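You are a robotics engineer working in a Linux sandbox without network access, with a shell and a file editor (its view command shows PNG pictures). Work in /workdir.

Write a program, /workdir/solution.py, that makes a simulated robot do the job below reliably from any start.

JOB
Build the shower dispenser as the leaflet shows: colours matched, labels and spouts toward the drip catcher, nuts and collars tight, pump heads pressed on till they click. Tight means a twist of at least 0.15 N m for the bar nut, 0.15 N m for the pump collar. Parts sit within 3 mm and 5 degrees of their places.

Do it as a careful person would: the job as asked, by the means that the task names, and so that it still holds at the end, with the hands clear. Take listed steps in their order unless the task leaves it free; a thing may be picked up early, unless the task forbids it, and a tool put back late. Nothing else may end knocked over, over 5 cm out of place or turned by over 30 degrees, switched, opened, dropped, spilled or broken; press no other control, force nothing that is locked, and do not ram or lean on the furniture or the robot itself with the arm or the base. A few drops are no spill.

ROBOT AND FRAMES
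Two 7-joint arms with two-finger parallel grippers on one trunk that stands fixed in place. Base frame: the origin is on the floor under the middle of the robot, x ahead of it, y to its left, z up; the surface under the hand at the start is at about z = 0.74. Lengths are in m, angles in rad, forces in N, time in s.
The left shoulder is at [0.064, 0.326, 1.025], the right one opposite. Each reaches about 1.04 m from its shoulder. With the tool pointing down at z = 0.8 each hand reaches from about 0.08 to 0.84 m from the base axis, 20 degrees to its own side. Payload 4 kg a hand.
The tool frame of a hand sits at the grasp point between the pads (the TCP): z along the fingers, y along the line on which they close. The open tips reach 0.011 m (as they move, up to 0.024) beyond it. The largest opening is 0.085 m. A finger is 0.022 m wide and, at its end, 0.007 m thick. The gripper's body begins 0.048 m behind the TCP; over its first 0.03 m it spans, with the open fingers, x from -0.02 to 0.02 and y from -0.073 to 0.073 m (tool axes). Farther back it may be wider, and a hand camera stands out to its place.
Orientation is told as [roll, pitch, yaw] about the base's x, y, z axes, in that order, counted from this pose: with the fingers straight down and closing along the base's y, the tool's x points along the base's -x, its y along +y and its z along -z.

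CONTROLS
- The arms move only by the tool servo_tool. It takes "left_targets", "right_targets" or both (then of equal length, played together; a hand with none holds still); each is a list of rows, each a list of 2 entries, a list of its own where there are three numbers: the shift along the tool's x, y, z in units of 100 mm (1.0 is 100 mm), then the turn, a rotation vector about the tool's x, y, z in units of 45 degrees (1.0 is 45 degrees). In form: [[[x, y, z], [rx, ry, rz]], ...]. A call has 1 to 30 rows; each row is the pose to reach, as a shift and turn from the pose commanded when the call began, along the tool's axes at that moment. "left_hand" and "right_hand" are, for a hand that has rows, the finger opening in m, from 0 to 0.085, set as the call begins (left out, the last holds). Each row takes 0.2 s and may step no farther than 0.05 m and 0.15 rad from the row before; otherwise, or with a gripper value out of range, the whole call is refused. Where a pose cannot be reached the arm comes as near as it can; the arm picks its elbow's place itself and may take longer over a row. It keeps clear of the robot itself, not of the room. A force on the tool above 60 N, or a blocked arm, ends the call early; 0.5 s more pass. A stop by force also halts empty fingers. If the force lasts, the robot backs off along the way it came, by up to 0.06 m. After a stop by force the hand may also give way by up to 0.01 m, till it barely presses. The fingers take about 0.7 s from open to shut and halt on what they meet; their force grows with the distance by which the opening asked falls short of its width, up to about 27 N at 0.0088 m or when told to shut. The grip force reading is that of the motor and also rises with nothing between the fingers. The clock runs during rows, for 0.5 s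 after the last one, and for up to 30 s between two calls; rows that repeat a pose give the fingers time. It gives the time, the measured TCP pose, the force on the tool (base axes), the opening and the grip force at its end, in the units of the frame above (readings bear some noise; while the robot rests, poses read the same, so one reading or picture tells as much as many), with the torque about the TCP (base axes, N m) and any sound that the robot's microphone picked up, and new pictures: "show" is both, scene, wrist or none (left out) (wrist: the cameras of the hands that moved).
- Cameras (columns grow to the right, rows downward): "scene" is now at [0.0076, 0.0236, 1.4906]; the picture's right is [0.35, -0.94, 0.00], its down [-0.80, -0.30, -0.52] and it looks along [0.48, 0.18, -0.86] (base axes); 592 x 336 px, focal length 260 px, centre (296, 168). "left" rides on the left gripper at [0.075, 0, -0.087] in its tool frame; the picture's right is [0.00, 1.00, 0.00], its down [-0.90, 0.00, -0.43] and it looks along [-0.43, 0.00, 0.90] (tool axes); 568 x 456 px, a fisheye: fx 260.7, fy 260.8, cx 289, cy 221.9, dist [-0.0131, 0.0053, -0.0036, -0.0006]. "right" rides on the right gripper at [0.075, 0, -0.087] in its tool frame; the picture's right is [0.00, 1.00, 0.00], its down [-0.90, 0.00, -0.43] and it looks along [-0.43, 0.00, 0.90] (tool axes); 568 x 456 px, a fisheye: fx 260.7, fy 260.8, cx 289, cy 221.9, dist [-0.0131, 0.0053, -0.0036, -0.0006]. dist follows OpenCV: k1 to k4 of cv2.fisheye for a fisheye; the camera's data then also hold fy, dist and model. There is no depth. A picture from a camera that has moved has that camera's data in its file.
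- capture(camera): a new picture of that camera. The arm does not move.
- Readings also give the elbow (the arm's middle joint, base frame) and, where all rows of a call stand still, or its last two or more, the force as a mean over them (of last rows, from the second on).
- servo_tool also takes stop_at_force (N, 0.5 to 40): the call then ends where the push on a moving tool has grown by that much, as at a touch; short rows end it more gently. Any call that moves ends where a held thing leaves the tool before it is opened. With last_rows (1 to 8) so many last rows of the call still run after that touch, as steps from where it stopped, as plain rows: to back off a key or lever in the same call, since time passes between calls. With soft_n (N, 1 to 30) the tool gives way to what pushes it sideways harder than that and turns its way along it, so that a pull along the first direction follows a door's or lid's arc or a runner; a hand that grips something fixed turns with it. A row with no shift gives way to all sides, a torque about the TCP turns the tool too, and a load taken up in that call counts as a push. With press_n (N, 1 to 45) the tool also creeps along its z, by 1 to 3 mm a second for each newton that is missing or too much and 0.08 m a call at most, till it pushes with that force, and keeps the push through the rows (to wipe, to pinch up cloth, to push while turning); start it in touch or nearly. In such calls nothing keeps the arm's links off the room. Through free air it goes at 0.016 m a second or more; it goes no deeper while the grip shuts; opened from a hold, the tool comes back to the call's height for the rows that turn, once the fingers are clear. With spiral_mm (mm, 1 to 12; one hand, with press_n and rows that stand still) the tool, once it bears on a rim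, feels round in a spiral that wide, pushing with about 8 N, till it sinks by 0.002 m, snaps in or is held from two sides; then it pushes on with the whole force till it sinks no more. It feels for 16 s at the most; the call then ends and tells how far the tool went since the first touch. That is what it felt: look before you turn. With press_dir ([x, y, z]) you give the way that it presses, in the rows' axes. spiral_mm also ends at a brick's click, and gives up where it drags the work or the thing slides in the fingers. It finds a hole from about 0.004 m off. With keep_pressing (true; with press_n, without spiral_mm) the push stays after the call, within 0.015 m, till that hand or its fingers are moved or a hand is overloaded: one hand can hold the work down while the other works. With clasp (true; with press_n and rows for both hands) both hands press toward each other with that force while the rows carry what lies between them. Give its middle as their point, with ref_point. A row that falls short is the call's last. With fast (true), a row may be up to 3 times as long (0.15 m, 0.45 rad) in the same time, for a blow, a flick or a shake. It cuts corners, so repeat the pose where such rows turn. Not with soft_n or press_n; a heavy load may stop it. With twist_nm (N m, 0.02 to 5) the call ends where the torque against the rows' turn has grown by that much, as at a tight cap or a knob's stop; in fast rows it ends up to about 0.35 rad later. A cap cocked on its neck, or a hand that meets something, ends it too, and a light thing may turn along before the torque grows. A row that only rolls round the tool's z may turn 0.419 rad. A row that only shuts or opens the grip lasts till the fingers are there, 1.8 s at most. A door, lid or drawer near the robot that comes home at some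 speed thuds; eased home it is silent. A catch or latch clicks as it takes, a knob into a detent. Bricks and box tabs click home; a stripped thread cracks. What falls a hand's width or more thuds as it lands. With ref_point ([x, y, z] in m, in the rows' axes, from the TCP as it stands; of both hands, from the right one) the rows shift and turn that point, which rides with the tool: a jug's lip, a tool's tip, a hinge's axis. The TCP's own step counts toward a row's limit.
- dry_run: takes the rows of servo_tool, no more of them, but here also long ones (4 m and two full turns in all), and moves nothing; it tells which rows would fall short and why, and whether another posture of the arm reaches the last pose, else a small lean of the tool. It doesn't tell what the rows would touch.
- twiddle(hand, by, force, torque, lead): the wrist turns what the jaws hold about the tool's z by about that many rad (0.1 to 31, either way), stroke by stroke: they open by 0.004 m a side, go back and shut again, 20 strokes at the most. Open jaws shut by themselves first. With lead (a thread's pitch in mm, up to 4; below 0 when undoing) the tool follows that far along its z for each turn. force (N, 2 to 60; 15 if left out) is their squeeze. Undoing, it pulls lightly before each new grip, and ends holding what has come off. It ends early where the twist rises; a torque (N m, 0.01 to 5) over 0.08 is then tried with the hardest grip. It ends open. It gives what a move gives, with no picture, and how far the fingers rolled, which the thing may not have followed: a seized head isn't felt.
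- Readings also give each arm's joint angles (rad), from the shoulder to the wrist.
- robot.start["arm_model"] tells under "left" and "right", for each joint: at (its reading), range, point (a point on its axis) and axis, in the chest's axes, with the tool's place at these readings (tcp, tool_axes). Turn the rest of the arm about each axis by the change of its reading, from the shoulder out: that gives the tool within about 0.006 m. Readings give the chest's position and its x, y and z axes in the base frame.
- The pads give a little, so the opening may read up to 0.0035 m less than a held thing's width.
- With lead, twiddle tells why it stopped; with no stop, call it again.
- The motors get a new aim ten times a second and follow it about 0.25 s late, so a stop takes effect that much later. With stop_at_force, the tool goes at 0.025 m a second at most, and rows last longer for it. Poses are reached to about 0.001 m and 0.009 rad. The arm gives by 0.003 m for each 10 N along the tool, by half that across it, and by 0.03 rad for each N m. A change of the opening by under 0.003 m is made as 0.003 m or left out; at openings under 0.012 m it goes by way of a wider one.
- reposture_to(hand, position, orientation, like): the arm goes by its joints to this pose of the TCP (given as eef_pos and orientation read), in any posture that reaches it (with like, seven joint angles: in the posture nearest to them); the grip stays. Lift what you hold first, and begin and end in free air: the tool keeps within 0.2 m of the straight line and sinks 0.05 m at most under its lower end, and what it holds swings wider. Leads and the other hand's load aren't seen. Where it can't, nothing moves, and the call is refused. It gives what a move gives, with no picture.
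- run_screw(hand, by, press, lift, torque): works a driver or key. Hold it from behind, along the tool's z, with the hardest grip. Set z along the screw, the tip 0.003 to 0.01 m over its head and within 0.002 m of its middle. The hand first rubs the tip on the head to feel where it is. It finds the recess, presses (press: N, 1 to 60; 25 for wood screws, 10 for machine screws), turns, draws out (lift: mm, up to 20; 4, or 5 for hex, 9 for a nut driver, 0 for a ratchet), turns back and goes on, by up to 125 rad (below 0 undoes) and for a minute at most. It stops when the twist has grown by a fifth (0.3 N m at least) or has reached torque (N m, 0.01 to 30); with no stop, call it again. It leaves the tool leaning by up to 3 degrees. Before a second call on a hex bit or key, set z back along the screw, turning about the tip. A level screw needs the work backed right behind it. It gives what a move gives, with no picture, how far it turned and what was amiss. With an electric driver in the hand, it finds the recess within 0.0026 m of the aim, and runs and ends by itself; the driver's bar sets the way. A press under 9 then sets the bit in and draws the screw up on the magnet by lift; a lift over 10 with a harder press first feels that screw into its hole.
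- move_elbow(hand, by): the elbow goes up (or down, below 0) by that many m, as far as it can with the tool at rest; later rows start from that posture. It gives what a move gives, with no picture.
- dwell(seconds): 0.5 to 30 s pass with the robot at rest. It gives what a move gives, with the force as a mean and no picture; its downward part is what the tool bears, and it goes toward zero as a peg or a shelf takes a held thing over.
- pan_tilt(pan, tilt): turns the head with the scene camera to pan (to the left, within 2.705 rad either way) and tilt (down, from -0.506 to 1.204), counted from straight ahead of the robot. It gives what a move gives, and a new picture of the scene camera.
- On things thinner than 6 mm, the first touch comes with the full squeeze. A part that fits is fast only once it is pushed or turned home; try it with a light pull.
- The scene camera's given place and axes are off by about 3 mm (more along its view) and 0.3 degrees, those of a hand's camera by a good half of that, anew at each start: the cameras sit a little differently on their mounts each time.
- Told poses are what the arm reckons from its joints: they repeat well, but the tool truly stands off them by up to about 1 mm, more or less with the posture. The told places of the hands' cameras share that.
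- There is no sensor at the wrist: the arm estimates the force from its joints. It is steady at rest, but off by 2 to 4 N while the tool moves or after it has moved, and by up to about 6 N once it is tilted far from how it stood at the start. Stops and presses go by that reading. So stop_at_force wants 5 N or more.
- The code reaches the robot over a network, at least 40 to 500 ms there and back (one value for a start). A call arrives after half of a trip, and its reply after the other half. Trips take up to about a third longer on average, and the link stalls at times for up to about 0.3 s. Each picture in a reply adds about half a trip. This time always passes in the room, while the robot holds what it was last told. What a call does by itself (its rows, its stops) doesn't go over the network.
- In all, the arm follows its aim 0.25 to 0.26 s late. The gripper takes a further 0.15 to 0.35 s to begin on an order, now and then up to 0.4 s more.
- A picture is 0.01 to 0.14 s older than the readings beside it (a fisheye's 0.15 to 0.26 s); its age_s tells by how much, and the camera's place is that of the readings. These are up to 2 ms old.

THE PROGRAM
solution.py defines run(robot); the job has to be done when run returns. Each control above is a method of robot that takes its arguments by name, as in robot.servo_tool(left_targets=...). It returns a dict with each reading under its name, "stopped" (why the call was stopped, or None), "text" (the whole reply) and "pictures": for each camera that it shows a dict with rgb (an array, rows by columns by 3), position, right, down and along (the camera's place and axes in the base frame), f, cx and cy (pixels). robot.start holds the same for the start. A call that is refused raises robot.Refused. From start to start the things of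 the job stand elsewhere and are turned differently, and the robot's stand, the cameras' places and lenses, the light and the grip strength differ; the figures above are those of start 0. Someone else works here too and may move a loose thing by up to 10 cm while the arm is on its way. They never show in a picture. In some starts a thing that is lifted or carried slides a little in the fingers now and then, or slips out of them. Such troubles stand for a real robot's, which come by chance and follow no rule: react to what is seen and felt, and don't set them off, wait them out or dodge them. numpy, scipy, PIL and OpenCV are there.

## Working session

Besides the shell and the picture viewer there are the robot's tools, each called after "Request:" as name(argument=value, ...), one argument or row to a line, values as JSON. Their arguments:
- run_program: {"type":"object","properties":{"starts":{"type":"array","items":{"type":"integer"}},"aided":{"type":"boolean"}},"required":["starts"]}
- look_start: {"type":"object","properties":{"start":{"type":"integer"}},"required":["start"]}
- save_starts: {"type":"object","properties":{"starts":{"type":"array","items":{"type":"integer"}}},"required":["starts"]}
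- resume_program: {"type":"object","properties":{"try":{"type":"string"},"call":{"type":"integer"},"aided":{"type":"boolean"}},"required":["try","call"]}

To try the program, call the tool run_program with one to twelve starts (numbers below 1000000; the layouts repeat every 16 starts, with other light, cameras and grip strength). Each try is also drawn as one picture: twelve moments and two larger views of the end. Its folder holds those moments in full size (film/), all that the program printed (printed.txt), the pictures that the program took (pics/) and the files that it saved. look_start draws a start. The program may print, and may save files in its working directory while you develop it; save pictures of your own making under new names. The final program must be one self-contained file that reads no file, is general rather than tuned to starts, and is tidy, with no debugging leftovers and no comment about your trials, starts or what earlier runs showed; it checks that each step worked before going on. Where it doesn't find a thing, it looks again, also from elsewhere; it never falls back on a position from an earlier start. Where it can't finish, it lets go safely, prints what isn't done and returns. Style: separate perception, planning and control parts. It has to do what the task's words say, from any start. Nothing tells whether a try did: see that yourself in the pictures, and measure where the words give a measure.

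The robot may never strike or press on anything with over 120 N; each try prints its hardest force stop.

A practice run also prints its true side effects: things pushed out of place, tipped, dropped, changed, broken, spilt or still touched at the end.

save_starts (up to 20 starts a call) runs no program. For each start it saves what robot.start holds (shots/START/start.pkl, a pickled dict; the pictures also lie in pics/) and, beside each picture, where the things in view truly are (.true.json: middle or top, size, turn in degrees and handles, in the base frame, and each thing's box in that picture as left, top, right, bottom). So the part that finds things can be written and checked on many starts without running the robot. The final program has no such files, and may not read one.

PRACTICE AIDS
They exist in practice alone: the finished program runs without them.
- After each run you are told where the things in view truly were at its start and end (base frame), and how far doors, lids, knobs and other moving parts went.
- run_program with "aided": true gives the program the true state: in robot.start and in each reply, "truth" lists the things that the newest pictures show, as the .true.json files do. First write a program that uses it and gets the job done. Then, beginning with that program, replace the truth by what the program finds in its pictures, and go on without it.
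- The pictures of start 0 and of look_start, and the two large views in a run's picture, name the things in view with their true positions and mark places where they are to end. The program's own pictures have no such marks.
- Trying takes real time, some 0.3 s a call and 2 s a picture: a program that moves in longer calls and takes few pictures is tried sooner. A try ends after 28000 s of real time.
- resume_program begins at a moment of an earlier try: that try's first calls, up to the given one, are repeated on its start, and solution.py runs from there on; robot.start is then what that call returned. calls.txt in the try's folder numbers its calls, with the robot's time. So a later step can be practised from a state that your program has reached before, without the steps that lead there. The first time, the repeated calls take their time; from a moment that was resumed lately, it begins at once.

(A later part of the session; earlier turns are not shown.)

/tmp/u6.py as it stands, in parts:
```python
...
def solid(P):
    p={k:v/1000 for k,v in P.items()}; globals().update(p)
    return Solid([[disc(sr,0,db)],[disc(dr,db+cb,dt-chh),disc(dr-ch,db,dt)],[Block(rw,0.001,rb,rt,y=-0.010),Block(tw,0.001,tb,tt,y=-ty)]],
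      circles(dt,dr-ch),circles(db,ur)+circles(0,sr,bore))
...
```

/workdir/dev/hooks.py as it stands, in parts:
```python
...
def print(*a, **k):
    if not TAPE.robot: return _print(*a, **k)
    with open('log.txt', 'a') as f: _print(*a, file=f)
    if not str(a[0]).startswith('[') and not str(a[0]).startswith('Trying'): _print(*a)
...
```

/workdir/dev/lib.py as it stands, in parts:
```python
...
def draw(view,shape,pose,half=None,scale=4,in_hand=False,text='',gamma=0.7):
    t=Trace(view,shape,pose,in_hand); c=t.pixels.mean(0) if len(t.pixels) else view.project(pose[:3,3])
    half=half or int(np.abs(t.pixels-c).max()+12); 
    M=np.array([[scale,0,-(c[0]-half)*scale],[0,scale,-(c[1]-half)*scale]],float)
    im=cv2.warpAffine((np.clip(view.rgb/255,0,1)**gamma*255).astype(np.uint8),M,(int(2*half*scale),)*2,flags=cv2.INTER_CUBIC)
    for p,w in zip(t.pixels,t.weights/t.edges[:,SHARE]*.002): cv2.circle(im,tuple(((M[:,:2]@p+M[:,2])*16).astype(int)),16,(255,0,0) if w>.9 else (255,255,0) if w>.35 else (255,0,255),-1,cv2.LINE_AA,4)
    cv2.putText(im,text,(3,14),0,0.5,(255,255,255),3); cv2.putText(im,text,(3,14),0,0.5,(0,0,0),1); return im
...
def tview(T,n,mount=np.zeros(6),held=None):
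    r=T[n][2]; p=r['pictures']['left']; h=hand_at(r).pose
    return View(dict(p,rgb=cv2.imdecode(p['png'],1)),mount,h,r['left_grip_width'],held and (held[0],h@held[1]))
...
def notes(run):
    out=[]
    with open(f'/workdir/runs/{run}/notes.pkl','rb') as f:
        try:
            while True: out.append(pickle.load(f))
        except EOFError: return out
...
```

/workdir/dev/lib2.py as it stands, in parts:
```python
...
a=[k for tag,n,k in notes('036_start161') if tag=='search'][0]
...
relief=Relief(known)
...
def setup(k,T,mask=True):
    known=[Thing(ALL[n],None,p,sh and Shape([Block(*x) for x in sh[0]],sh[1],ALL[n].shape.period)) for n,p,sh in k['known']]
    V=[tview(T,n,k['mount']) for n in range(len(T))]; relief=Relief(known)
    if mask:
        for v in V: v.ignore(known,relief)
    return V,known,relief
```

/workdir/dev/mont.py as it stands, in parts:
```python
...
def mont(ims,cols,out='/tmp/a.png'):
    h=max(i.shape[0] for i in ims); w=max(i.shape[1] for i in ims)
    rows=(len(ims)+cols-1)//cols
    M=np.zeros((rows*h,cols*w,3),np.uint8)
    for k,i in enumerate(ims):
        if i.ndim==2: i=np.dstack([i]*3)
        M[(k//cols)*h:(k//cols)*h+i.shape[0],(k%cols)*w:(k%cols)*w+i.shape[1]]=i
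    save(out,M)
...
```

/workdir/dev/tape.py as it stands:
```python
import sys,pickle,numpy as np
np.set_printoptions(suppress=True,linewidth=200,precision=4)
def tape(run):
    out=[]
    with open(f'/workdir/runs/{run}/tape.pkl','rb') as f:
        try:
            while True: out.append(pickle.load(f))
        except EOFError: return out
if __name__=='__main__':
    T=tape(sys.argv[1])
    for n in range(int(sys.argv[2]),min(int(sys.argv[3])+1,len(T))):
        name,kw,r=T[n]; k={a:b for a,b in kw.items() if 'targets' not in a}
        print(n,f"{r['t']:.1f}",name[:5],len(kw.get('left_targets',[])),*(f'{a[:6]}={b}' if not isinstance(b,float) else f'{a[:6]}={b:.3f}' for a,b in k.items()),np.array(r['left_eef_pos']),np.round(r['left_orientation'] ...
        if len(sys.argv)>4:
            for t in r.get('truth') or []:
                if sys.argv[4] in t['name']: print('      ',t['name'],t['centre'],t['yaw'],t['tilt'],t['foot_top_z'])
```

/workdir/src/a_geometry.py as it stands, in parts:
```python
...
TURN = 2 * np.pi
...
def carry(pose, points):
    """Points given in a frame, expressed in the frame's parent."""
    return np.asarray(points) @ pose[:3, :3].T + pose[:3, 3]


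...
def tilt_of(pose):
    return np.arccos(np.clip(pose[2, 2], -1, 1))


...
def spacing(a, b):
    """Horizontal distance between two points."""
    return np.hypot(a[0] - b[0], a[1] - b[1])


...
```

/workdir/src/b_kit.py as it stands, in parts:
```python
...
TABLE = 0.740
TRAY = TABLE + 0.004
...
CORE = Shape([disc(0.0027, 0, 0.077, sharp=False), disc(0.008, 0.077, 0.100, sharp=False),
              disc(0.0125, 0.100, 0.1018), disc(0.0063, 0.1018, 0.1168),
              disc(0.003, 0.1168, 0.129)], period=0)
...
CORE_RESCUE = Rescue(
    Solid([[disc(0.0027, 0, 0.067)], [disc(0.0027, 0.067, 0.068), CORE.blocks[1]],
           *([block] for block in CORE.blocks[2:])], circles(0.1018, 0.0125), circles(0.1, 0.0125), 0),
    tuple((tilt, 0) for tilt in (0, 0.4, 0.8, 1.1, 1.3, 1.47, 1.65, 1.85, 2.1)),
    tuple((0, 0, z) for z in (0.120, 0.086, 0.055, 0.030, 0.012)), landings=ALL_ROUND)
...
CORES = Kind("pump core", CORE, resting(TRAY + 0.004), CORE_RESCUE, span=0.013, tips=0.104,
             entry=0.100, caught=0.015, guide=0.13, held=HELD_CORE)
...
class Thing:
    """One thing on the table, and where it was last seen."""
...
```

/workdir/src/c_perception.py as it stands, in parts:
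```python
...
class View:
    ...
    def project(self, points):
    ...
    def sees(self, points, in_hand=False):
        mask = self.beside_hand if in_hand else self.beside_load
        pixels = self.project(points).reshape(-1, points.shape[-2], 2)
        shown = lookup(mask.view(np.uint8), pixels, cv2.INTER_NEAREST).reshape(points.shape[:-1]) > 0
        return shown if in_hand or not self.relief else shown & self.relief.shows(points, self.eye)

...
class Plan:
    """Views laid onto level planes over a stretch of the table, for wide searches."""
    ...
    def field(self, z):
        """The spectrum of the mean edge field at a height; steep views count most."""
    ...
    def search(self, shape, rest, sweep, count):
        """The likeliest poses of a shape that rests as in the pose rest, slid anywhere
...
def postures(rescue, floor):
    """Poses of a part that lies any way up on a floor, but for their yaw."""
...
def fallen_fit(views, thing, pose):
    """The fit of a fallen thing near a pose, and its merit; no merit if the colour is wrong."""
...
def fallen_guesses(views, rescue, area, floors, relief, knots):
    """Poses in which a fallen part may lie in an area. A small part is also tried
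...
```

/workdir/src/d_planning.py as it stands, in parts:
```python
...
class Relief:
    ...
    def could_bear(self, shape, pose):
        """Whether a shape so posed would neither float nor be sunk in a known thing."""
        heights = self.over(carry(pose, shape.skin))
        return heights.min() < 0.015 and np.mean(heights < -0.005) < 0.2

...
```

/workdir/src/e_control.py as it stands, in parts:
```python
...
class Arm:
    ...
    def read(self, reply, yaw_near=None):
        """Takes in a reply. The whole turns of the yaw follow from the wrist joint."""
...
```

```bash
cd /workdir; for s in 174 177 178 181; do echo == $s; grep -n "DROP" runs/037_start$s/log.txt | cut -c1-120; n=$(grep -n "DROP" runs/037_start$s/log.txt | tail -1 | cut -d: -f1); tail -n +$n runs/037_start$s/log.txt | sed 's/  */ /g' | cut -c1-250 | head -42; done
```

```text
== 174
116:[279 1114s] DROP pump core share 0.32 at [0.452  0.0476 1.0185]
158:[511 1758s] DROP collar share 0.58 at [0.319  0.1579 0.9203]
178:[579 2024s] DROP collar share -0.13 at [ 0.3477 -0.0785  0.9483]
198:[646 2299s] DROP pump head share 0.34 at [0.3793 0.1073 0.9252]
[646 2299s] DROP pump head share 0.34 at [0.3793 0.1073 0.9252]
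[647 2301s] ~ servo_tool thud None -0.7
Trying again: the pump head slipped out of the fingers.
[649 2304s] STEP pump head -0.072 cpu 234
[658 2328s] fallen? 9 pump head ['[0.28 0.281 0.754] tilt 35 score 0.47 seen 1.49', '[0.368 0.191 0.755] tilt 50 score 0.42 seen 1.49'] [([0.372, 0.234, 0.798], 97)]
[673 2375s] fallen? 4 pump head ['[0.317 0.251 0.768] tilt 54 score 0.50 seen 1.56'] [([0.372, 0.234, 0.798], 97)]
[673 2375s] searched False fallen True tilt 35 cpu 265
[689 2415s] fallen? 4 pump head ['[0.371 0.192 0.753] tilt 48 score 0.40 seen 1.48'] [([0.372, 0.234, 0.798], 97)]
[689 2415s] searched False fallen True tilt 50 cpu 275
[720 2494s] fallen? 30 pump head ['[0.287 0.288 0.751] tilt 44 score 0.43 seen 1.36'] [([0.372, 0.234, 0.798], 97)]
[735 2552s] fallen? 4 pump head [] [([0.372, 0.234, 0.798], 97)]
[735 2552s] searched False fallen False tilt 44 cpu 345
[746 2587s] found pump head None
[755 2618s] found pump head None
[763 2644s] found pump head None
Stopped: the pump head isn't to be seen. Not done: pump head, pump head, pump head.
[764 2652s] END cpu 371
== 177
53:[154 446s] DROP nut share 0.85 at [0.2858 0.3008 0.9154]
108:[283 1078s] DROP pump core share 0.60 at [0.4277 0.2251 1.018 ]
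184:[497 1872s] DROP pump head share 0.77 at [0.3899 0.2101 0.9247]
[497 1872s] DROP pump head share 0.77 at [0.3899 0.2101 0.9247]
[498 1874s] ~ servo_tool thud None 2.0
Trying again: the pump head slipped out of the fingers.
[500 1877s] STEP pump head -0.072 cpu 193
[509 1898s] fallen? 9 pump head ['[0.221 0.448 0.749] tilt 92 score 0.37 seen 1.81', '[0.501 0.216 0.765] tilt 56 score 0.39 seen 1.00'] [([0.39, 0.284, 0.795], 99)]
[524 1945s] fallen? 4 pump head [] [([0.39, 0.284, 0.795], 99)]
[524 1945s] searched False fallen True tilt 92 cpu 226
[538 1980s] fallen? 4 pump head [] [([0.39, 0.284, 0.795], 99)]
[538 1980s] searched False fallen True tilt 56 cpu 235
[578 2069s] fallen? 40 pump head [] [([0.39, 0.284, 0.795], 99)]
[588 2126s] found pump head None
[597 2155s] found pump head None
[605 2180s] found pump head None
Stopped: the pump head isn't to be seen. Not done: pump head, pump head, pump head.
[606 2188s] END cpu 332
== 178
158:[401 1621s] DROP pump head share -0.49 at [ 0.5269 -0.2013  0.9437]
[401 1621s] DROP pump head share -0.49 at [ 0.5269 -0.2013 0.9437]
[402 1623s] ~ servo_tool thud None 0.5
Trying again: the pump head slipped out of the fingers.
[404 1626s] STEP pump head 0.0 cpu 110
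[413 1645s] fallen? 9 pump head ['[ 0.579 -0.288 0.747] tilt 94 score 0.42 seen 1.56', '[ 0.585 -0.327 0.76 ] tilt 13 score 0.41 seen 1.35'] [([0.528, 0.175, 0.909], 1)]
[428 1697s] fallen? 4 pump head ['[ 0.632 -0.241 0.753] tilt 14 score 0.38 seen 1.36', '[ 0.629 -0.278 0.747] tilt 6 score 0.45 seen 1.35'] [([0.528, 0.175, 0.909], 1)]
[428 1697s] searched False fallen True tilt 94 cpu 137
[444 1734s] fallen? 4 pump head [] [([0.528, 0.175, 0.909], 1)]
[444 1734s] searched False fallen True tilt 13 cpu 142
[472 1796s] fallen? 27 pump head [] [([0.528, 0.175, 0.909], 1)]
[482 1852s] found pump head [ 0.6069 -0.3194 0.7449] -82 18 0.58
[497 1897s] fallen? 4 pump head ['[ 0.578 -0.285 0.748] tilt 97 score 0.40 seen 1.20'] [([0.528, 0.175, 0.909], 1)]
[497 1897s] searched False fallen False tilt 17 cpu 206
[499 1907s] not sighted pump head 0.28 0.62
[501 1911s] not sighted pump head 0.00 0.00
[501 1911s] found pump head None
[507 1925s] fallen? 6 pump head ['[ 0.614 -0.172 0.758] tilt 44 score 0.42 seen 0.67'] [([0.528, 0.175, 0.909], 1)]
[522 1970s] fallen? 4 pump head [] [([0.528, 0.175, 0.909], 1)]
[522 1970s] searched False fallen False tilt 44 cpu 233
[550 2034s] fallen? 27 pump head ['[0.474 0.18 0.759] tilt 75 score 0.45 seen 0.96', '[ 0.612 -0.116 0.751] tilt 83 score 0.61 seen 0.71'] [([0.528, 0.175, 0.909], 1)]
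[562 2093s] fallen? 4 pump head [] [([0.528, 0.175, 0.909], 1)]
[562 2093s] searched False fallen False tilt 75 cpu 289
[579 2139s] fallen? 4 pump head [] [([0.528, 0.175, 0.909], 1)]
[579 2139s] searched False fallen False tilt 83 cpu 297
[590 2174s] found pump head [ 0.6071 -0.3193 0.7452] -81 17 0.58
[605 2218s] fallen? 4 pump head ['[ 0.561 -0.251 0.756] tilt 27 score 0.39 seen 1.06'] [([0.528, 0.175, 0.909], 1)]
[605 2218s] searched False fallen False tilt 17 cpu 313
[607 2227s] not sighted pump head 0.37 0.64
[609 2232s] not sighted pump head 0.00 0.00
[609 2232s] found pump head None
[615 2244s] fallen? 6 pump head ['[ 0.629 -0.194 0.75 ] tilt 97 score 0.44 seen 0.98'] [([0.528, 0.175, 0.909], 1)]
[630 2286s] fallen? 4 pump head [] [([0.528, 0.175, 0.909], 1)]
[630 2286s] searched False fallen False tilt 97 cpu 339
[658 2352s] fallen? 27 pump head ['[ 0.462 -0.007 0.756] tilt 81 score 0.35 seen 1.32'] [([0.528, 0.175, 0.909], 1)]
[673 2415s] fallen? 4 pump head [] [([0.528, 0.175, 0.909], 1)]
[673 2415s] searched False fallen False tilt 81 cpu 404
[684 2451s] found pump head [ 0.6052 -0.3195 0.746 ] -82 17 0.57
[699 2496s] fallen? 4 pump head ['[ 0.559 -0.245 0.752] tilt 51 score 0.41 seen 1.04'] [([0.528, 0.175, 0.909], 1)]
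[699 2496s] searched False fallen False tilt 17 cpu 421
Trying again: the pump head can't be made out.
[699 2496s] STEP pump head 0.0 cpu 421
[701 2504s] not sighted pump head 0.28 0.63
== 181
70:[190 780s] DROP nut share 0.89 at [0.319  0.0323 0.9174]
171:[448 1836s] DROP pump head share -0.36 at [ 0.527  -0.0879  0.9451]
[448 1836s] DROP pump head share -0.36 at [ 0.527 -0.0879 0.9451]
[449 1838s] ~ servo_tool thud None 0.0
Trying again: the pump head slipped out of the fingers.
[451 1842s] STEP pump head -0.072 cpu 205
[460 1862s] fallen? 9 pump head ['[ 0.657 -0.056 0.748] tilt 68 score 0.75 seen 1.77'] [([0.658, -0.056, 0.748], 68)]
[475 1917s] fallen? 4 pump head ['[ 0.658 -0.056 0.748] tilt 70 score 0.65 seen 1.80'] [([0.658, -0.056, 0.748], 68)]
[475 1917s] searched True fallen True tilt 70 cpu 236
Trying again: there was no room to grasp the pump head.
[475 1917s] STEP pump head -0.072 cpu 237
[491 1964s] fallen? 4 pump head ['[ 0.658 -0.056 0.748] tilt 69 score 0.71 seen 1.79'] [([0.658, -0.056, 0.748], 68)]
[491 1964s] searched True fallen True tilt 69 cpu 247
Trying again: there was no room to grasp the pump head.
[491 1964s] STEP pump head -0.072 cpu 248
[507 2011s] fallen? 4 pump head ['[ 0.658 -0.056 0.748] tilt 69 score 0.71 seen 1.80'] [([0.658, -0.056, 0.748], 68)]
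[507 2011s] searched True fallen True tilt 69 cpu 256
Trying again: there was no room to grasp the pump head.
[507 2011s] STEP pump head -0.072 cpu 257
[523 2057s] fallen? 4 pump head ['[ 0.657 -0.056 0.748] tilt 69 score 0.70 seen 1.79'] [([0.658, -0.056, 0.748], 68)]
[523 2057s] searched True fallen True tilt 69 cpu 265
Trying again: there was no room to grasp the pump head.
[523 2057s] STEP pump head -0.072 cpu 266
[539 2104s] fallen? 4 pump head ['[ 0.658 -0.056 0.748] tilt 69 score 0.68 seen 1.80'] [([0.658, -0.056, 0.748], 68)]
[539 2104s] searched True fallen True tilt 69 cpu 274
Trying again: there was no room to grasp the pump head.
[539 2104s] STEP pump head -0.072 cpu 275
[555 2147s] fallen? 4 pump head ['[ 0.657 -0.056 0.748] tilt 69 score 0.70 seen 1.79'] [([0.658, -0.056, 0.748], 68)]
[555 2147s] searched True fallen True tilt 69 cpu 284
Trying again: there was no room to grasp the pump head.
[555 2147s] STEP pump head -0.072 cpu 285
[571 2192s] fallen? 4 pump head ['[ 0.658 -0.056 0.748] tilt 69 score 0.72 seen 1.79'] [([0.658, -0.056, 0.748], 68)]
[571 2192s] searched True fallen True tilt 69 cpu 293
Trying again: there was no room to grasp the pump head.
[571 2192s] STEP pump head -0.072 cpu 293
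[587 2238s] fallen? 4 pump head ['[ 0.658 -0.056 0.749] tilt 69 score 0.71 seen 1.80'] [([0.658, -0.056, 0.748], 68)]
[587 2238s] searched True fallen True tilt 69 cpu 303
Trying again: there was no room to grasp the pump head.
[587 2238s] STEP pump head -0.072 cpu 304
[603 2285s] fallen? 4 pump head ['[ 0.658 -0.056 0.748] tilt 69 score 0.71 seen 1.80'] [([0.658, -0.056, 0.748], 68)]
[603 2285s] searched True fallen True tilt 69 cpu 313
Trying again: there was no room to grasp the pump head.
[603 2285s] STEP pump head -0.072 cpu 314
[619 2334s] fallen? 4 pump head ['[ 0.658 -0.056 0.748] tilt 70 score 0.72 seen 1.80'] [([0.658, -0.056, 0.748], 68)]
```

```bash
cd /workdir; cat dev/show.py; cat /tmp/u10.py; cat /tmp/u11.py; cat /tmp/slips.py
```

```text
# dev/py dev/show.py RUN scale cols [crop x0,y0,x1,y1] calls...
import sys,cv2,numpy as np,mont
from tape import tape
run,s,cols,*rest=sys.argv[1:]; crop=(0,0,568,380)
if ',' in rest[0]: crop=tuple(map(int,rest.pop(0).split(',')))
T=tape(run); ims=[]
for n in rest:
    if ':' in n: run,n=n.split(':'); T=tape(run)
    n=int(n)
    while not T[n][2]['pictures']: n+=1
    im=cv2.imdecode(T[n][2]['pictures']['left']['png'],1)[crop[1]:crop[3],crop[0]:crop[2]]
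    im=cv2.resize(((im/255)**.75*255).astype(np.uint8),None,fx=float(s),fy=float(s),interpolation=cv2.INTER_CUBIC); cv2.putText(im,str(n),(3,14),0,0.5,(255,255,0),1); ims.append(im)
mont.mont(ims,int(cols))
exec(open('/workdir/dev/lib2.py').read())
import os
out=[]
for d in sorted(glob.glob('/workdir/runs/0[23]*_start*')):
    run=os.path.basename(d)
    if run<'029' or not os.path.exists(d+'/notes.pkl'): continue
    N=notes(run); T=None; cnt=0
    for i,(tag,n,k) in enumerate(N):
        if tag=='search' and 4<k['views']<=12:
            ok=None
            for tag2,n2,k2 in N[i+1:]:
                if tag2=='search' and k2['views']>4: break
                if tag2=='searched' and k2['ok']: ok=k2['pose']; break
            if ok is None or (run=='029_start108' and n>560) or (run=='030_start108' and n>400): continue
            T=T or tape(run)
            ns=[m for m in range(n+1) if T[m][2]['pictures']][-k['views']:]
            out.append((f'{run[:3]}/{run[9:]}:{n}',k,carry(ok,KINDS[k['kind']].shape.middle)[:2],[T[m] for m in ns]))
for name,k,T,p in pickle.load(open('/tmp/cases.pkl','rb')):
    if len(T)==9 and p is not None: out.append((name,k,np.array(p),T))
pickle.dump(out,open('/tmp/wide.pkl','wb')); print(len(out))
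exec(open('/workdir/dev/lib2.py').read())
part=int(sys.argv[1]); only=sys.argv[2:]
for i,(name,k,p,T) in enumerate(pickle.load(open('/tmp/wide.pkl','rb'))):
    if i%2!=part or k['kind'] in ('bar','flask','drip catcher','ring') and i%6>1: continue
    if only and name not in only: continue
    V,known,relief=setup(k,T); t=Thing(KINDS[k['kind']],k['colour'],None,fallen=True); R=t.kind.rescue
    back=0.03+max(carry(x.pose,x.shape.hull)[:,0].max() for x in known)
    poss=lambda p: carry(p,R.solid.middle)[0]<back and relief.could_bear(t.shape,p)
    floors=[TRAY + 0.003, *(TABLE + perch for perch in R.perches)]
    fs=discover_fallen(V,t,fallen_guesses(V,R,(k['low'],k['high']),floors,relief,5),poss)
    print(name,k['kind'],' '.join(f"{'*' if spacing(carry(f.pose,t.shape.middle),p)<0.03 else ''}{merit_of(f):.2f}({f.score:.2f}/{f.least:.2f})" for f in fs[:4]),flush=True)
import sys,glob,re; sys.path.insert(0,'/workdir/dev')
from tape import tape
import numpy as np
N=0
for d in sorted(sum((glob.glob(f'/workdir/runs/{p}*') for p in sys.argv[1:]),[])):
    T=tape(d.split('/')[-1]); N+=1; steps=[(0,'?')]+[(int(m[1]),m[2]) for m in re.finditer(r'\[(\d+) \d+s\] STEP (.*?) [-0(]',open(d+'/log.txt').read())]
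    for n,(_,kw,r) in enumerate(T):
        if 'left the tool' in (r.get('stopped') or ''):
            g=max(k for k in range(n) if T[k][1].get('left_hand')==0.0); a=np.array(T[g][2]['left_eef_pos']); b=np.array(r['left_eef_pos'])
            print(d[-12:],n,[s for m,s in steps if m<=n][-1],'| calls since grip',n-g,'t',round(r['t']-T[g][2]['t'],1),'row',re.search(r'row (\d+)',r['stopped'])[1],'/',len(kw['left_targets']),'rise',round(b[2]-a[2],3),'across',np.linalg.norm((b-a)[:2]).round(3),r.get('heard') or '')
print(N)
```

```bash
cd /workdir; cat > /tmp/v1.py <<'E'
exec(open('/workdir/dev/lib2.py').read())
cases=[('037_start173',415,(0.337,0.176,0.749)),('037_start176',305,(0.425,0.225,0.815)),('037_start180',340,(0.385,0.143,0.764)),('037_start174',658,(0.372,0.234,0.798)),('037_start177',509,(0.39,0.284,0.795)),('037_start178',413,(0.606,-0.33,0.75)),('037_start181',460,(0.658,-0.056,0.748))]
ims=[]
for run,call,p in cases:
    T=tape(run); a=[k for tag,n,k in notes(run) if tag=='search' and n==call][0]
    V=[tview(T,n,a['mount']) for n in [n for n in range(call+1) if T[n][2]['pictures']][-a['views']:]]
    p=np.array(p); V=sorted([v for v in V if v.sees(p[None],True)[0]],key=lambda v:spacing(v.eye,p))[:2]
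    for v in V:
        c=v.project(p); half=80; s=2.2
        M=np.array([[s,0,-(c[0]-half)*s],[0,s,-(c[1]-half)*s]],float)
        im=cv2.warpAffine((np.clip(v.rgb/255,0,1)**.75*255).astype(np.uint8),M,(int(2*half*s),)*2,flags=cv2.INTER_CUBIC)
        cv2.putText(im,run[-3:],(3,14),0,0.5,(255,255,0),1); ims.append(im)
_m.mont(ims,4)
E
dev/py /tmp/v1.py
```

```text
(no output)
```

View /tmp/a.png

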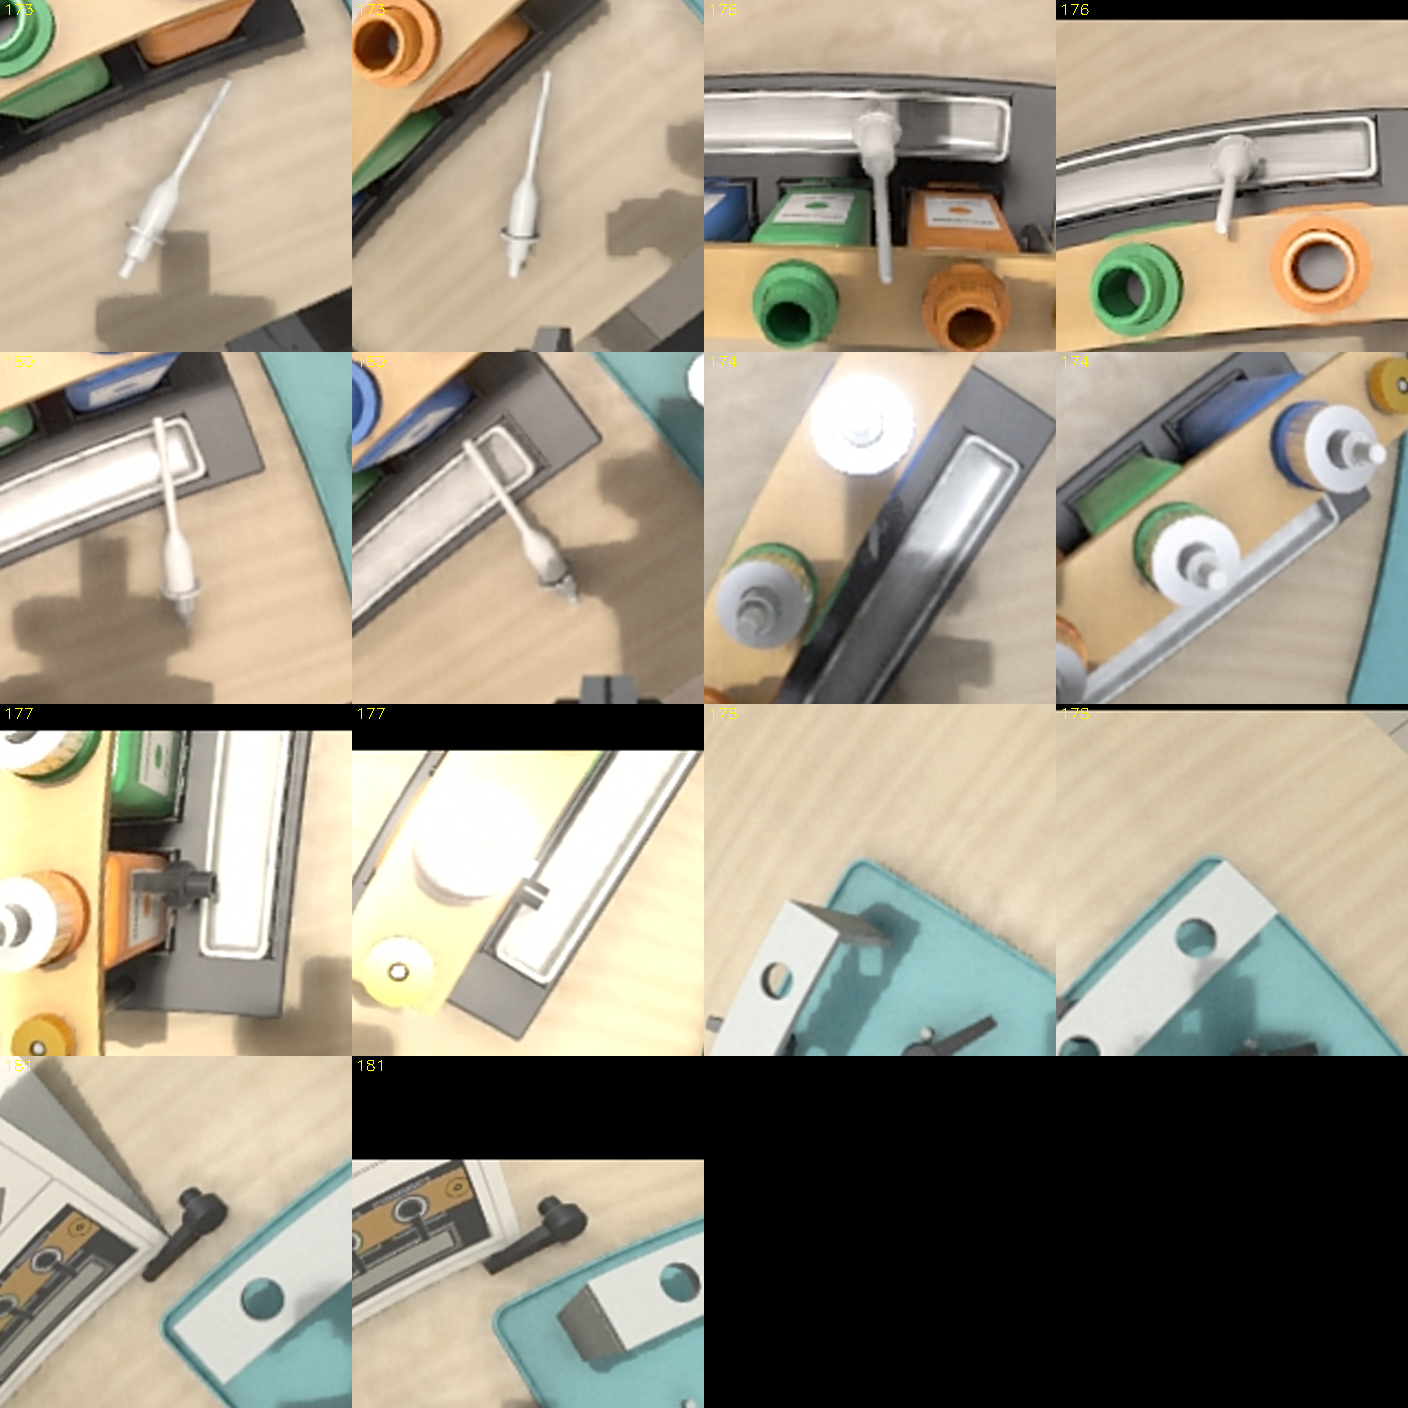

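```bash
cd /workdir; export OMP_NUM_THREADS=1 OPENBLAS_NUM_THREADS=1; cat > /tmp/v2.py <<'E'
exec(open('/workdir/dev/lib2.py').read())
def get(run,call):
    T=tape(run); k=[k for tag,n,k in notes(run) if tag=='search' and n==call][0]
    ns=[m for m in range(call+1) if T[m][2]['pictures']][-k['views']:]
    return k,[T[m] for m in ns]
if __name__=='__main__':
  ims=[]
  for run,call,p in [('037_start173',415,(0.337,0.176,0.749)),('037_start180',340,(0.385,0.143,0.764)),('037_start176',305,(0.425,0.225,0.815))]:
    k,T=get(run,call); V,known,relief=setup(k,T); t=Thing(CORES,fallen=True); R=CORE_RESCUE; p=np.array(p)
    floors=[TRAY + 0.003, *(TABLE + perch for perch in R.perches)]
    print(run,k['low'],k['high'])
    G=fallen_guesses(V,R,(k['low'],k['high']),floors,relief,5)
    near=[(i,g) for i,g in enumerate(G) if spacing(carry(g,R.solid.middle),p)<0.03]
    print(len(G),[(i,relief.could_bear(CORE,g),round(np.degrees(tilt_of(g)))) for i,g in near])
    best=None
    for i,g in near:
        m,f=fallen_fit(V,t,g); print('  ',i,round(m,3),f'{f.score:.2f} {f.least:.2f} {f.seen:.2f}',carry(f.pose,R.solid.middle),round(np.degrees(tilt_of(f.pose))),relief.could_bear(CORE,f.pose))
        if best is None or m>best[0]: best=m,f
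    if best:
        for v in sorted(V,key=lambda v:spacing(v.eye,p))[:2]: ims.append(draw(v,R.solid,best[1].pose,half=70,scale=4))
  _m.mont(ims,2)
E
dev/py /tmp/v2.py
```

```text
037_start173 [ 0.1581 -0.0419] [0.5641 0.4027]
144 [(132, np.True_, 0)]
   132 -0.14 0.17 0.09 1.15 [0.3136 0.1907 0.81  ] 0 True
037_start180 [ 0.2129 -0.0478] [0.6503 0.3968]
144 []
037_start176 [ 0.1581 -0.0296] [0.5792 0.415 ]
144 []
```

View /tmp/a.png

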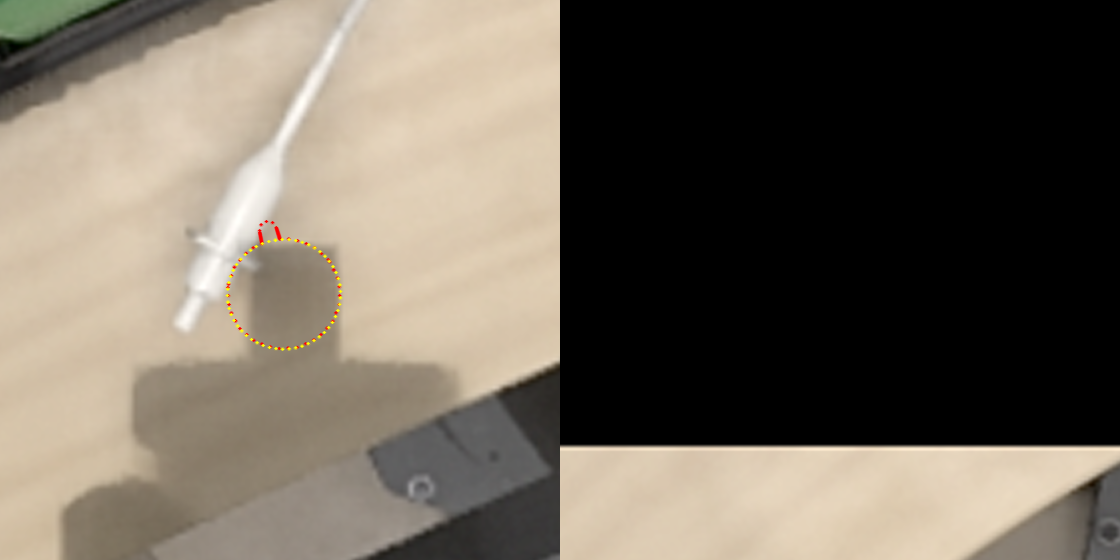

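```bash
cd /workdir; export OMP_NUM_THREADS=1 OPENBLAS_NUM_THREADS=1; cat > /tmp/v3.py <<'E'
__name__='x'; exec(open('/tmp/v2.py').read())
ims=[]
for run,call,p,tilt in [('037_start173',415,(0.337,0.176,0.749),1.47),('037_start180',340,(0.385,0.143,0.764),1.85)]:
    k,T=get(run,call); V,known,relief=setup(k,T); R=CORE_RESCUE; p=np.array(p)
    for faint in (10,3):
        plan=Plan(V,k['low'],k['high'],cell=0.002,steep=5,faint=faint)
        rest=[r for r in postures(R,TRAY+.003) if abs(tilt_of(r)-tilt)<.01][0]
        res=plan.search(R.solid,rest,TURN,40)
        print(run,faint,[(i,round(s,2)) for i,(s,g) in enumerate(res) if spacing(carry(g,R.solid.middle),p)<0.02],[round(s,2) for s,g in res[:8]])
        f=np.abs(ifft2(plan.field(carry(rest,R.solid.middle)[2])))[:len(plan.ys),:len(plan.xs)]
        im=cv2.cvtColor(np.clip(f*400,0,255).astype(np.uint8),cv2.COLOR_GRAY2RGB); im=cv2.resize(im,None,fx=3,fy=3)
        for s,g in res[:8]:
            a,b=((carry(g,[(0,0,0),(0,0,.129)])[:,:2]-plan.low)/plan.cell*3).astype(int); cv2.line(im,tuple(map(int,a)),tuple(map(int,b)),(255,0,0),1); cv2.circle(im,tuple(map(int,b)),4,(255,0,0),1)
        ims.append(cv2.resize(im,(620,670)))
_m.mont(ims,2)
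E
dev/py /tmp/v3.py
```

```text
037_start173 10 [(10, np.float64(0.25)), (28, np.float64(0.21))] [np.float64(0.26), np.float64(0.26), np.float64(0.26), np.float64(0.26), np.float64(0.26), np.float64(0.25), np.float64(0.25), np.float64(0.25)]
037_start173 3 [(12, np.float64(0.26)), (35, np.float64(0.22))] [np.float64(0.28), np.float64(0.28), np.float64(0.27), np.float64(0.27), np.float64(0.27), np.float64(0.27), np.float64(0.27), np.float64(0.27)]
037_start180 10 [(14, np.float64(0.22))] [np.float64(0.24), np.float64(0.24), np.float64(0.24), np.float64(0.24), np.float64(0.23), np.float64(0.23), np.float64(0.23), np.float64(0.23)]
037_start180 3 [(23, np.float64(0.23))] [np.float64(0.27), np.float64(0.27), np.float64(0.27), np.float64(0.26), np.float64(0.26), np.float64(0.26), np.float64(0.26), np.float64(0.25)]
```

View /tmp/a.png

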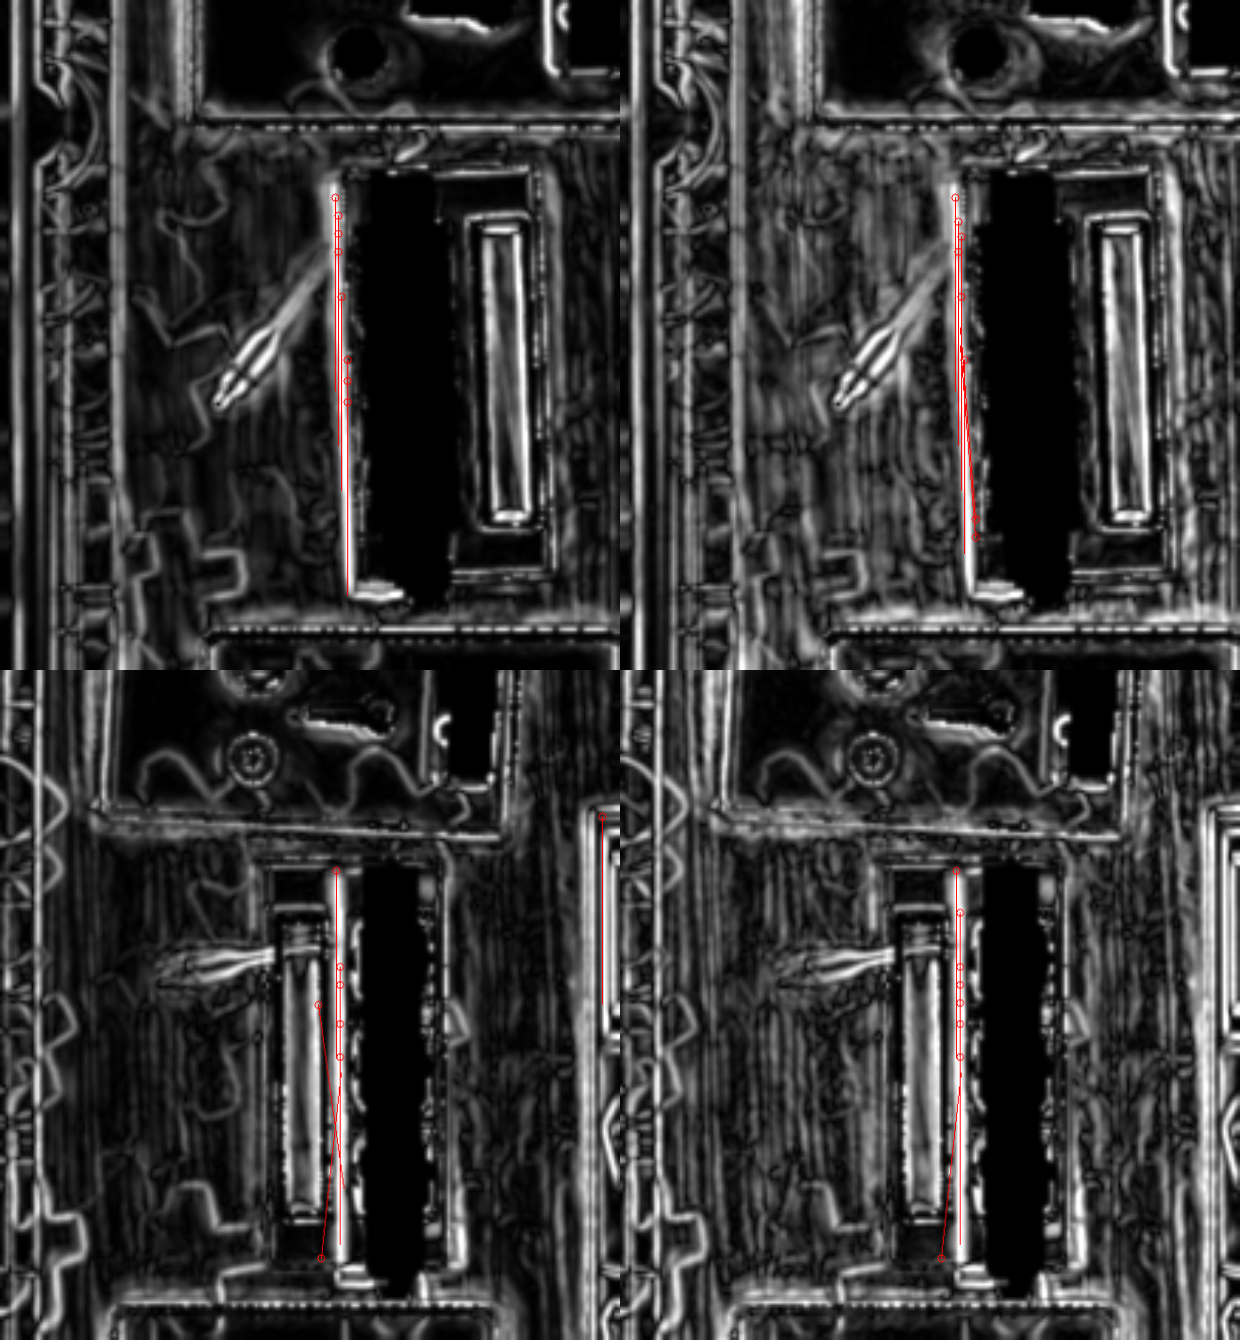

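```bash
cd /workdir; python3 /tmp/slips.py 02 03 2>/dev/null | awk '{print}' | cut -c1-150 | grep -v "^035" ; 
```

```text
(no output)
```

```bash
cd /workdir; python3 /tmp/slips.py 021 022 023 024 029 031 032 033 034 036 037 2>&1 | cut -c1-150 | tail -70
```

```text
Traceback (most recent call last):
  File "/tmp/slips.py", line 6, in <module>
    T=tape(d.split('/')[-1]); N+=1; steps=[(0,'?')]+[(int(m[1]),m[2]) for m in re.finditer(r'\[(\d+) \d+s\] STEP (.*?) [-0(]',open(d+'/log.txt').read(
                                                                                                                              ~~~~^^^^^^^^^^^^^^
FileNotFoundError: [Errno 2] No such file or directory: '/workdir/runs/021_start1/log.txt'
```

```bash
cd /workdir; ls runs | cut -c1-3 | uniq -c | tr '\n' ' '; echo; sed -i "s|    T=tape(d|    if not glob.glob(d+'/log.txt'): continue\n    T=tape(d|" /tmp/slips.py; python3 /tmp/slips.py 01 021 022 023 024 029 031 032 033 034 036 037 2>&1 | cut -c1-150 | tail -70
```

```text
      1 002       1 003       1 004       1 005       1 006       1 007       1 008       1 009       1 010       1 011       1 012       1 013       1 014       1 015      12 016       1 017       1 018       1 019       1 020       2 021       8 022       4 023      12 024       2 025       4 026       4 027       4 028      12 029       4 030      12 031      12 032      12 033      12 034      12 035       2 036      10 037 
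/022_start35 80 ? | calls since grip 3 t 4.1 row 4 / 20 rise 0.151 across 0.038 thud
/023_start49 114 bar | calls since grip 1 t 2.1 row 4 / 4 rise 0.128 across 0.0 
/024_start53 155 nut | calls since grip 1 t 1.9 row 4 / 4 rise 0.131 across 0.001 
/024_start58 382 collar | calls since grip 2 t 4.5 row 6 / 9 rise 0.177 across 0.21 thud
/024_start60 74 green flask | calls since grip 2 t 6.5 row 22 / 27 rise 0.145 across 0.288 
/024_start66 55 orange flask | calls since grip 2 t 3.3 row 4 / 8 rise 0.146 across 0.12 thud
029_start101 109 bar | calls since grip 2 t 3.4 row 5 / 13 rise 0.135 across 0.156 thud
029_start105 149 nut | calls since grip 1 t 2.0 row 4 / 4 rise 0.146 across 0.0 thud
029_start108 555 pump head | calls since grip 2 t 3.8 row 2 / 14 rise 0.149 across 0.008 thud
029_start109 33 drip catcher | calls since grip 1 t 1.7 row 4 / 4 rise 0.146 across 0.002 
029_start109 66 drip catcher | calls since grip 1 t 2.0 row 4 / 4 rise 0.13 across 0.0 
029_start109 177 bar | calls since grip 1 t 1.6 row 4 / 4 rise 0.104 across 0.001 
029_start111 73 green flask | calls since grip 2 t 4.6 row 10 / 14 rise 0.146 across 0.381 thud
029_start111 216 bar | calls since grip 1 t 2.0 row 4 / 4 rise 0.121 across 0.0 
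031_start112 113 bar | calls since grip 2 t 4.1 row 8 / 12 rise 0.134 across 0.288 
031_start112 150 nut | calls since grip 1 t 1.8 row 4 / 4 rise 0.146 across 0.0 
031_start118 33 drip catcher | calls since grip 1 t 2.1 row 4 / 4 rise 0.146 across 0.0 
031_start118 107 green flask | calls since grip 1 t 1.9 row 4 / 4 rise 0.149 across 0.001 
031_start118 168 bar | calls since grip 3 t 7.5 row 5 / 5 rise 0.149 across 0.297 
031_start118 338 pump core | calls since grip 2 t 4.5 row 9 / 13 rise 0.146 across 0.35 thud
032_start118 193 green ring | calls since grip 2 t 4.6 row 5 / 12 rise 0.147 across 0.154 thud
032_start130 76 green flask | calls since grip 2 t 4.5 row 9 / 14 rise 0.146 across 0.352 
032_start130 163 bar | calls since grip 2 t 7.8 row 27 / 27 rise 0.134 across 0.253 thud
032_start131 73 green flask | calls since grip 2 t 6.3 row 19 / 20 rise 0.146 across 0.202 thud
032_start131 164 bar | calls since grip 2 t 4.4 row 9 / 12 rise 0.134 across 0.316 
032_start136 109 bar | calls since grip 1 t 2.1 row 4 / 4 rise 0.128 across 0.001 
032_start136 133 bar | calls since grip 1 t 2.2 row 4 / 4 rise 0.136 across 0.001 thud
032_start136 196 nut | calls since grip 1 t 2.2 row 4 / 4 rise 0.129 across 0.001 
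032_start139 112 bar | calls since grip 1 t 2.2 row 4 / 4 rise 0.136 across 0.0 thud
032_start139 113 bar | calls since grip 2 t 3.3 row 1 / 13 rise 0.139 across 0.005 
032_start139 360 collar | calls since grip 2 t 4.1 row 8 / 12 rise 0.178 across 0.294 thud
033_start139 33 drip catcher | calls since grip 1 t 2.0 row 4 / 4 rise 0.148 across 0.001 
033_start139 421 pump head | calls since grip 1 t 1.7 row 4 / 4 rise 0.12 across 0.0 
033_start141 157 nut | calls since grip 1 t 2.1 row 4 / 4 rise 0.146 across 0.001 
034_start136 109 bar | calls since grip 1 t 2.1 row 4 / 4 rise 0.136 across 0.0 
034_start150 98 blue flask | calls since grip 2 t 4.7 row 11 / 15 rise 0.149 across 0.238 thud
034_start150 159 nut | calls since grip 2 t 4.6 row 11 / 14 rise 0.146 across 0.42 thud
034_start157 94 blue flask | calls since grip 2 t 5.6 row 14 / 26 rise 0.146 across 0.1 thud
036_start161 418 pump head | calls since grip 2 t 4.5 row 7 / 11 rise 0.146 across 0.198 thud
037_start175 548 pump core | calls since grip 1 t 2.4 row 5 / 7 rise 0.174 across 0.0 
037_start175 733 pump head | calls since grip 31 t 105.4 row 4 / 5 rise -0.19 across 0.077 
037_start181 72 green flask | calls since grip 2 t 4.6 row 8 / 15 rise 0.145 across 0.288 thud
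96
```

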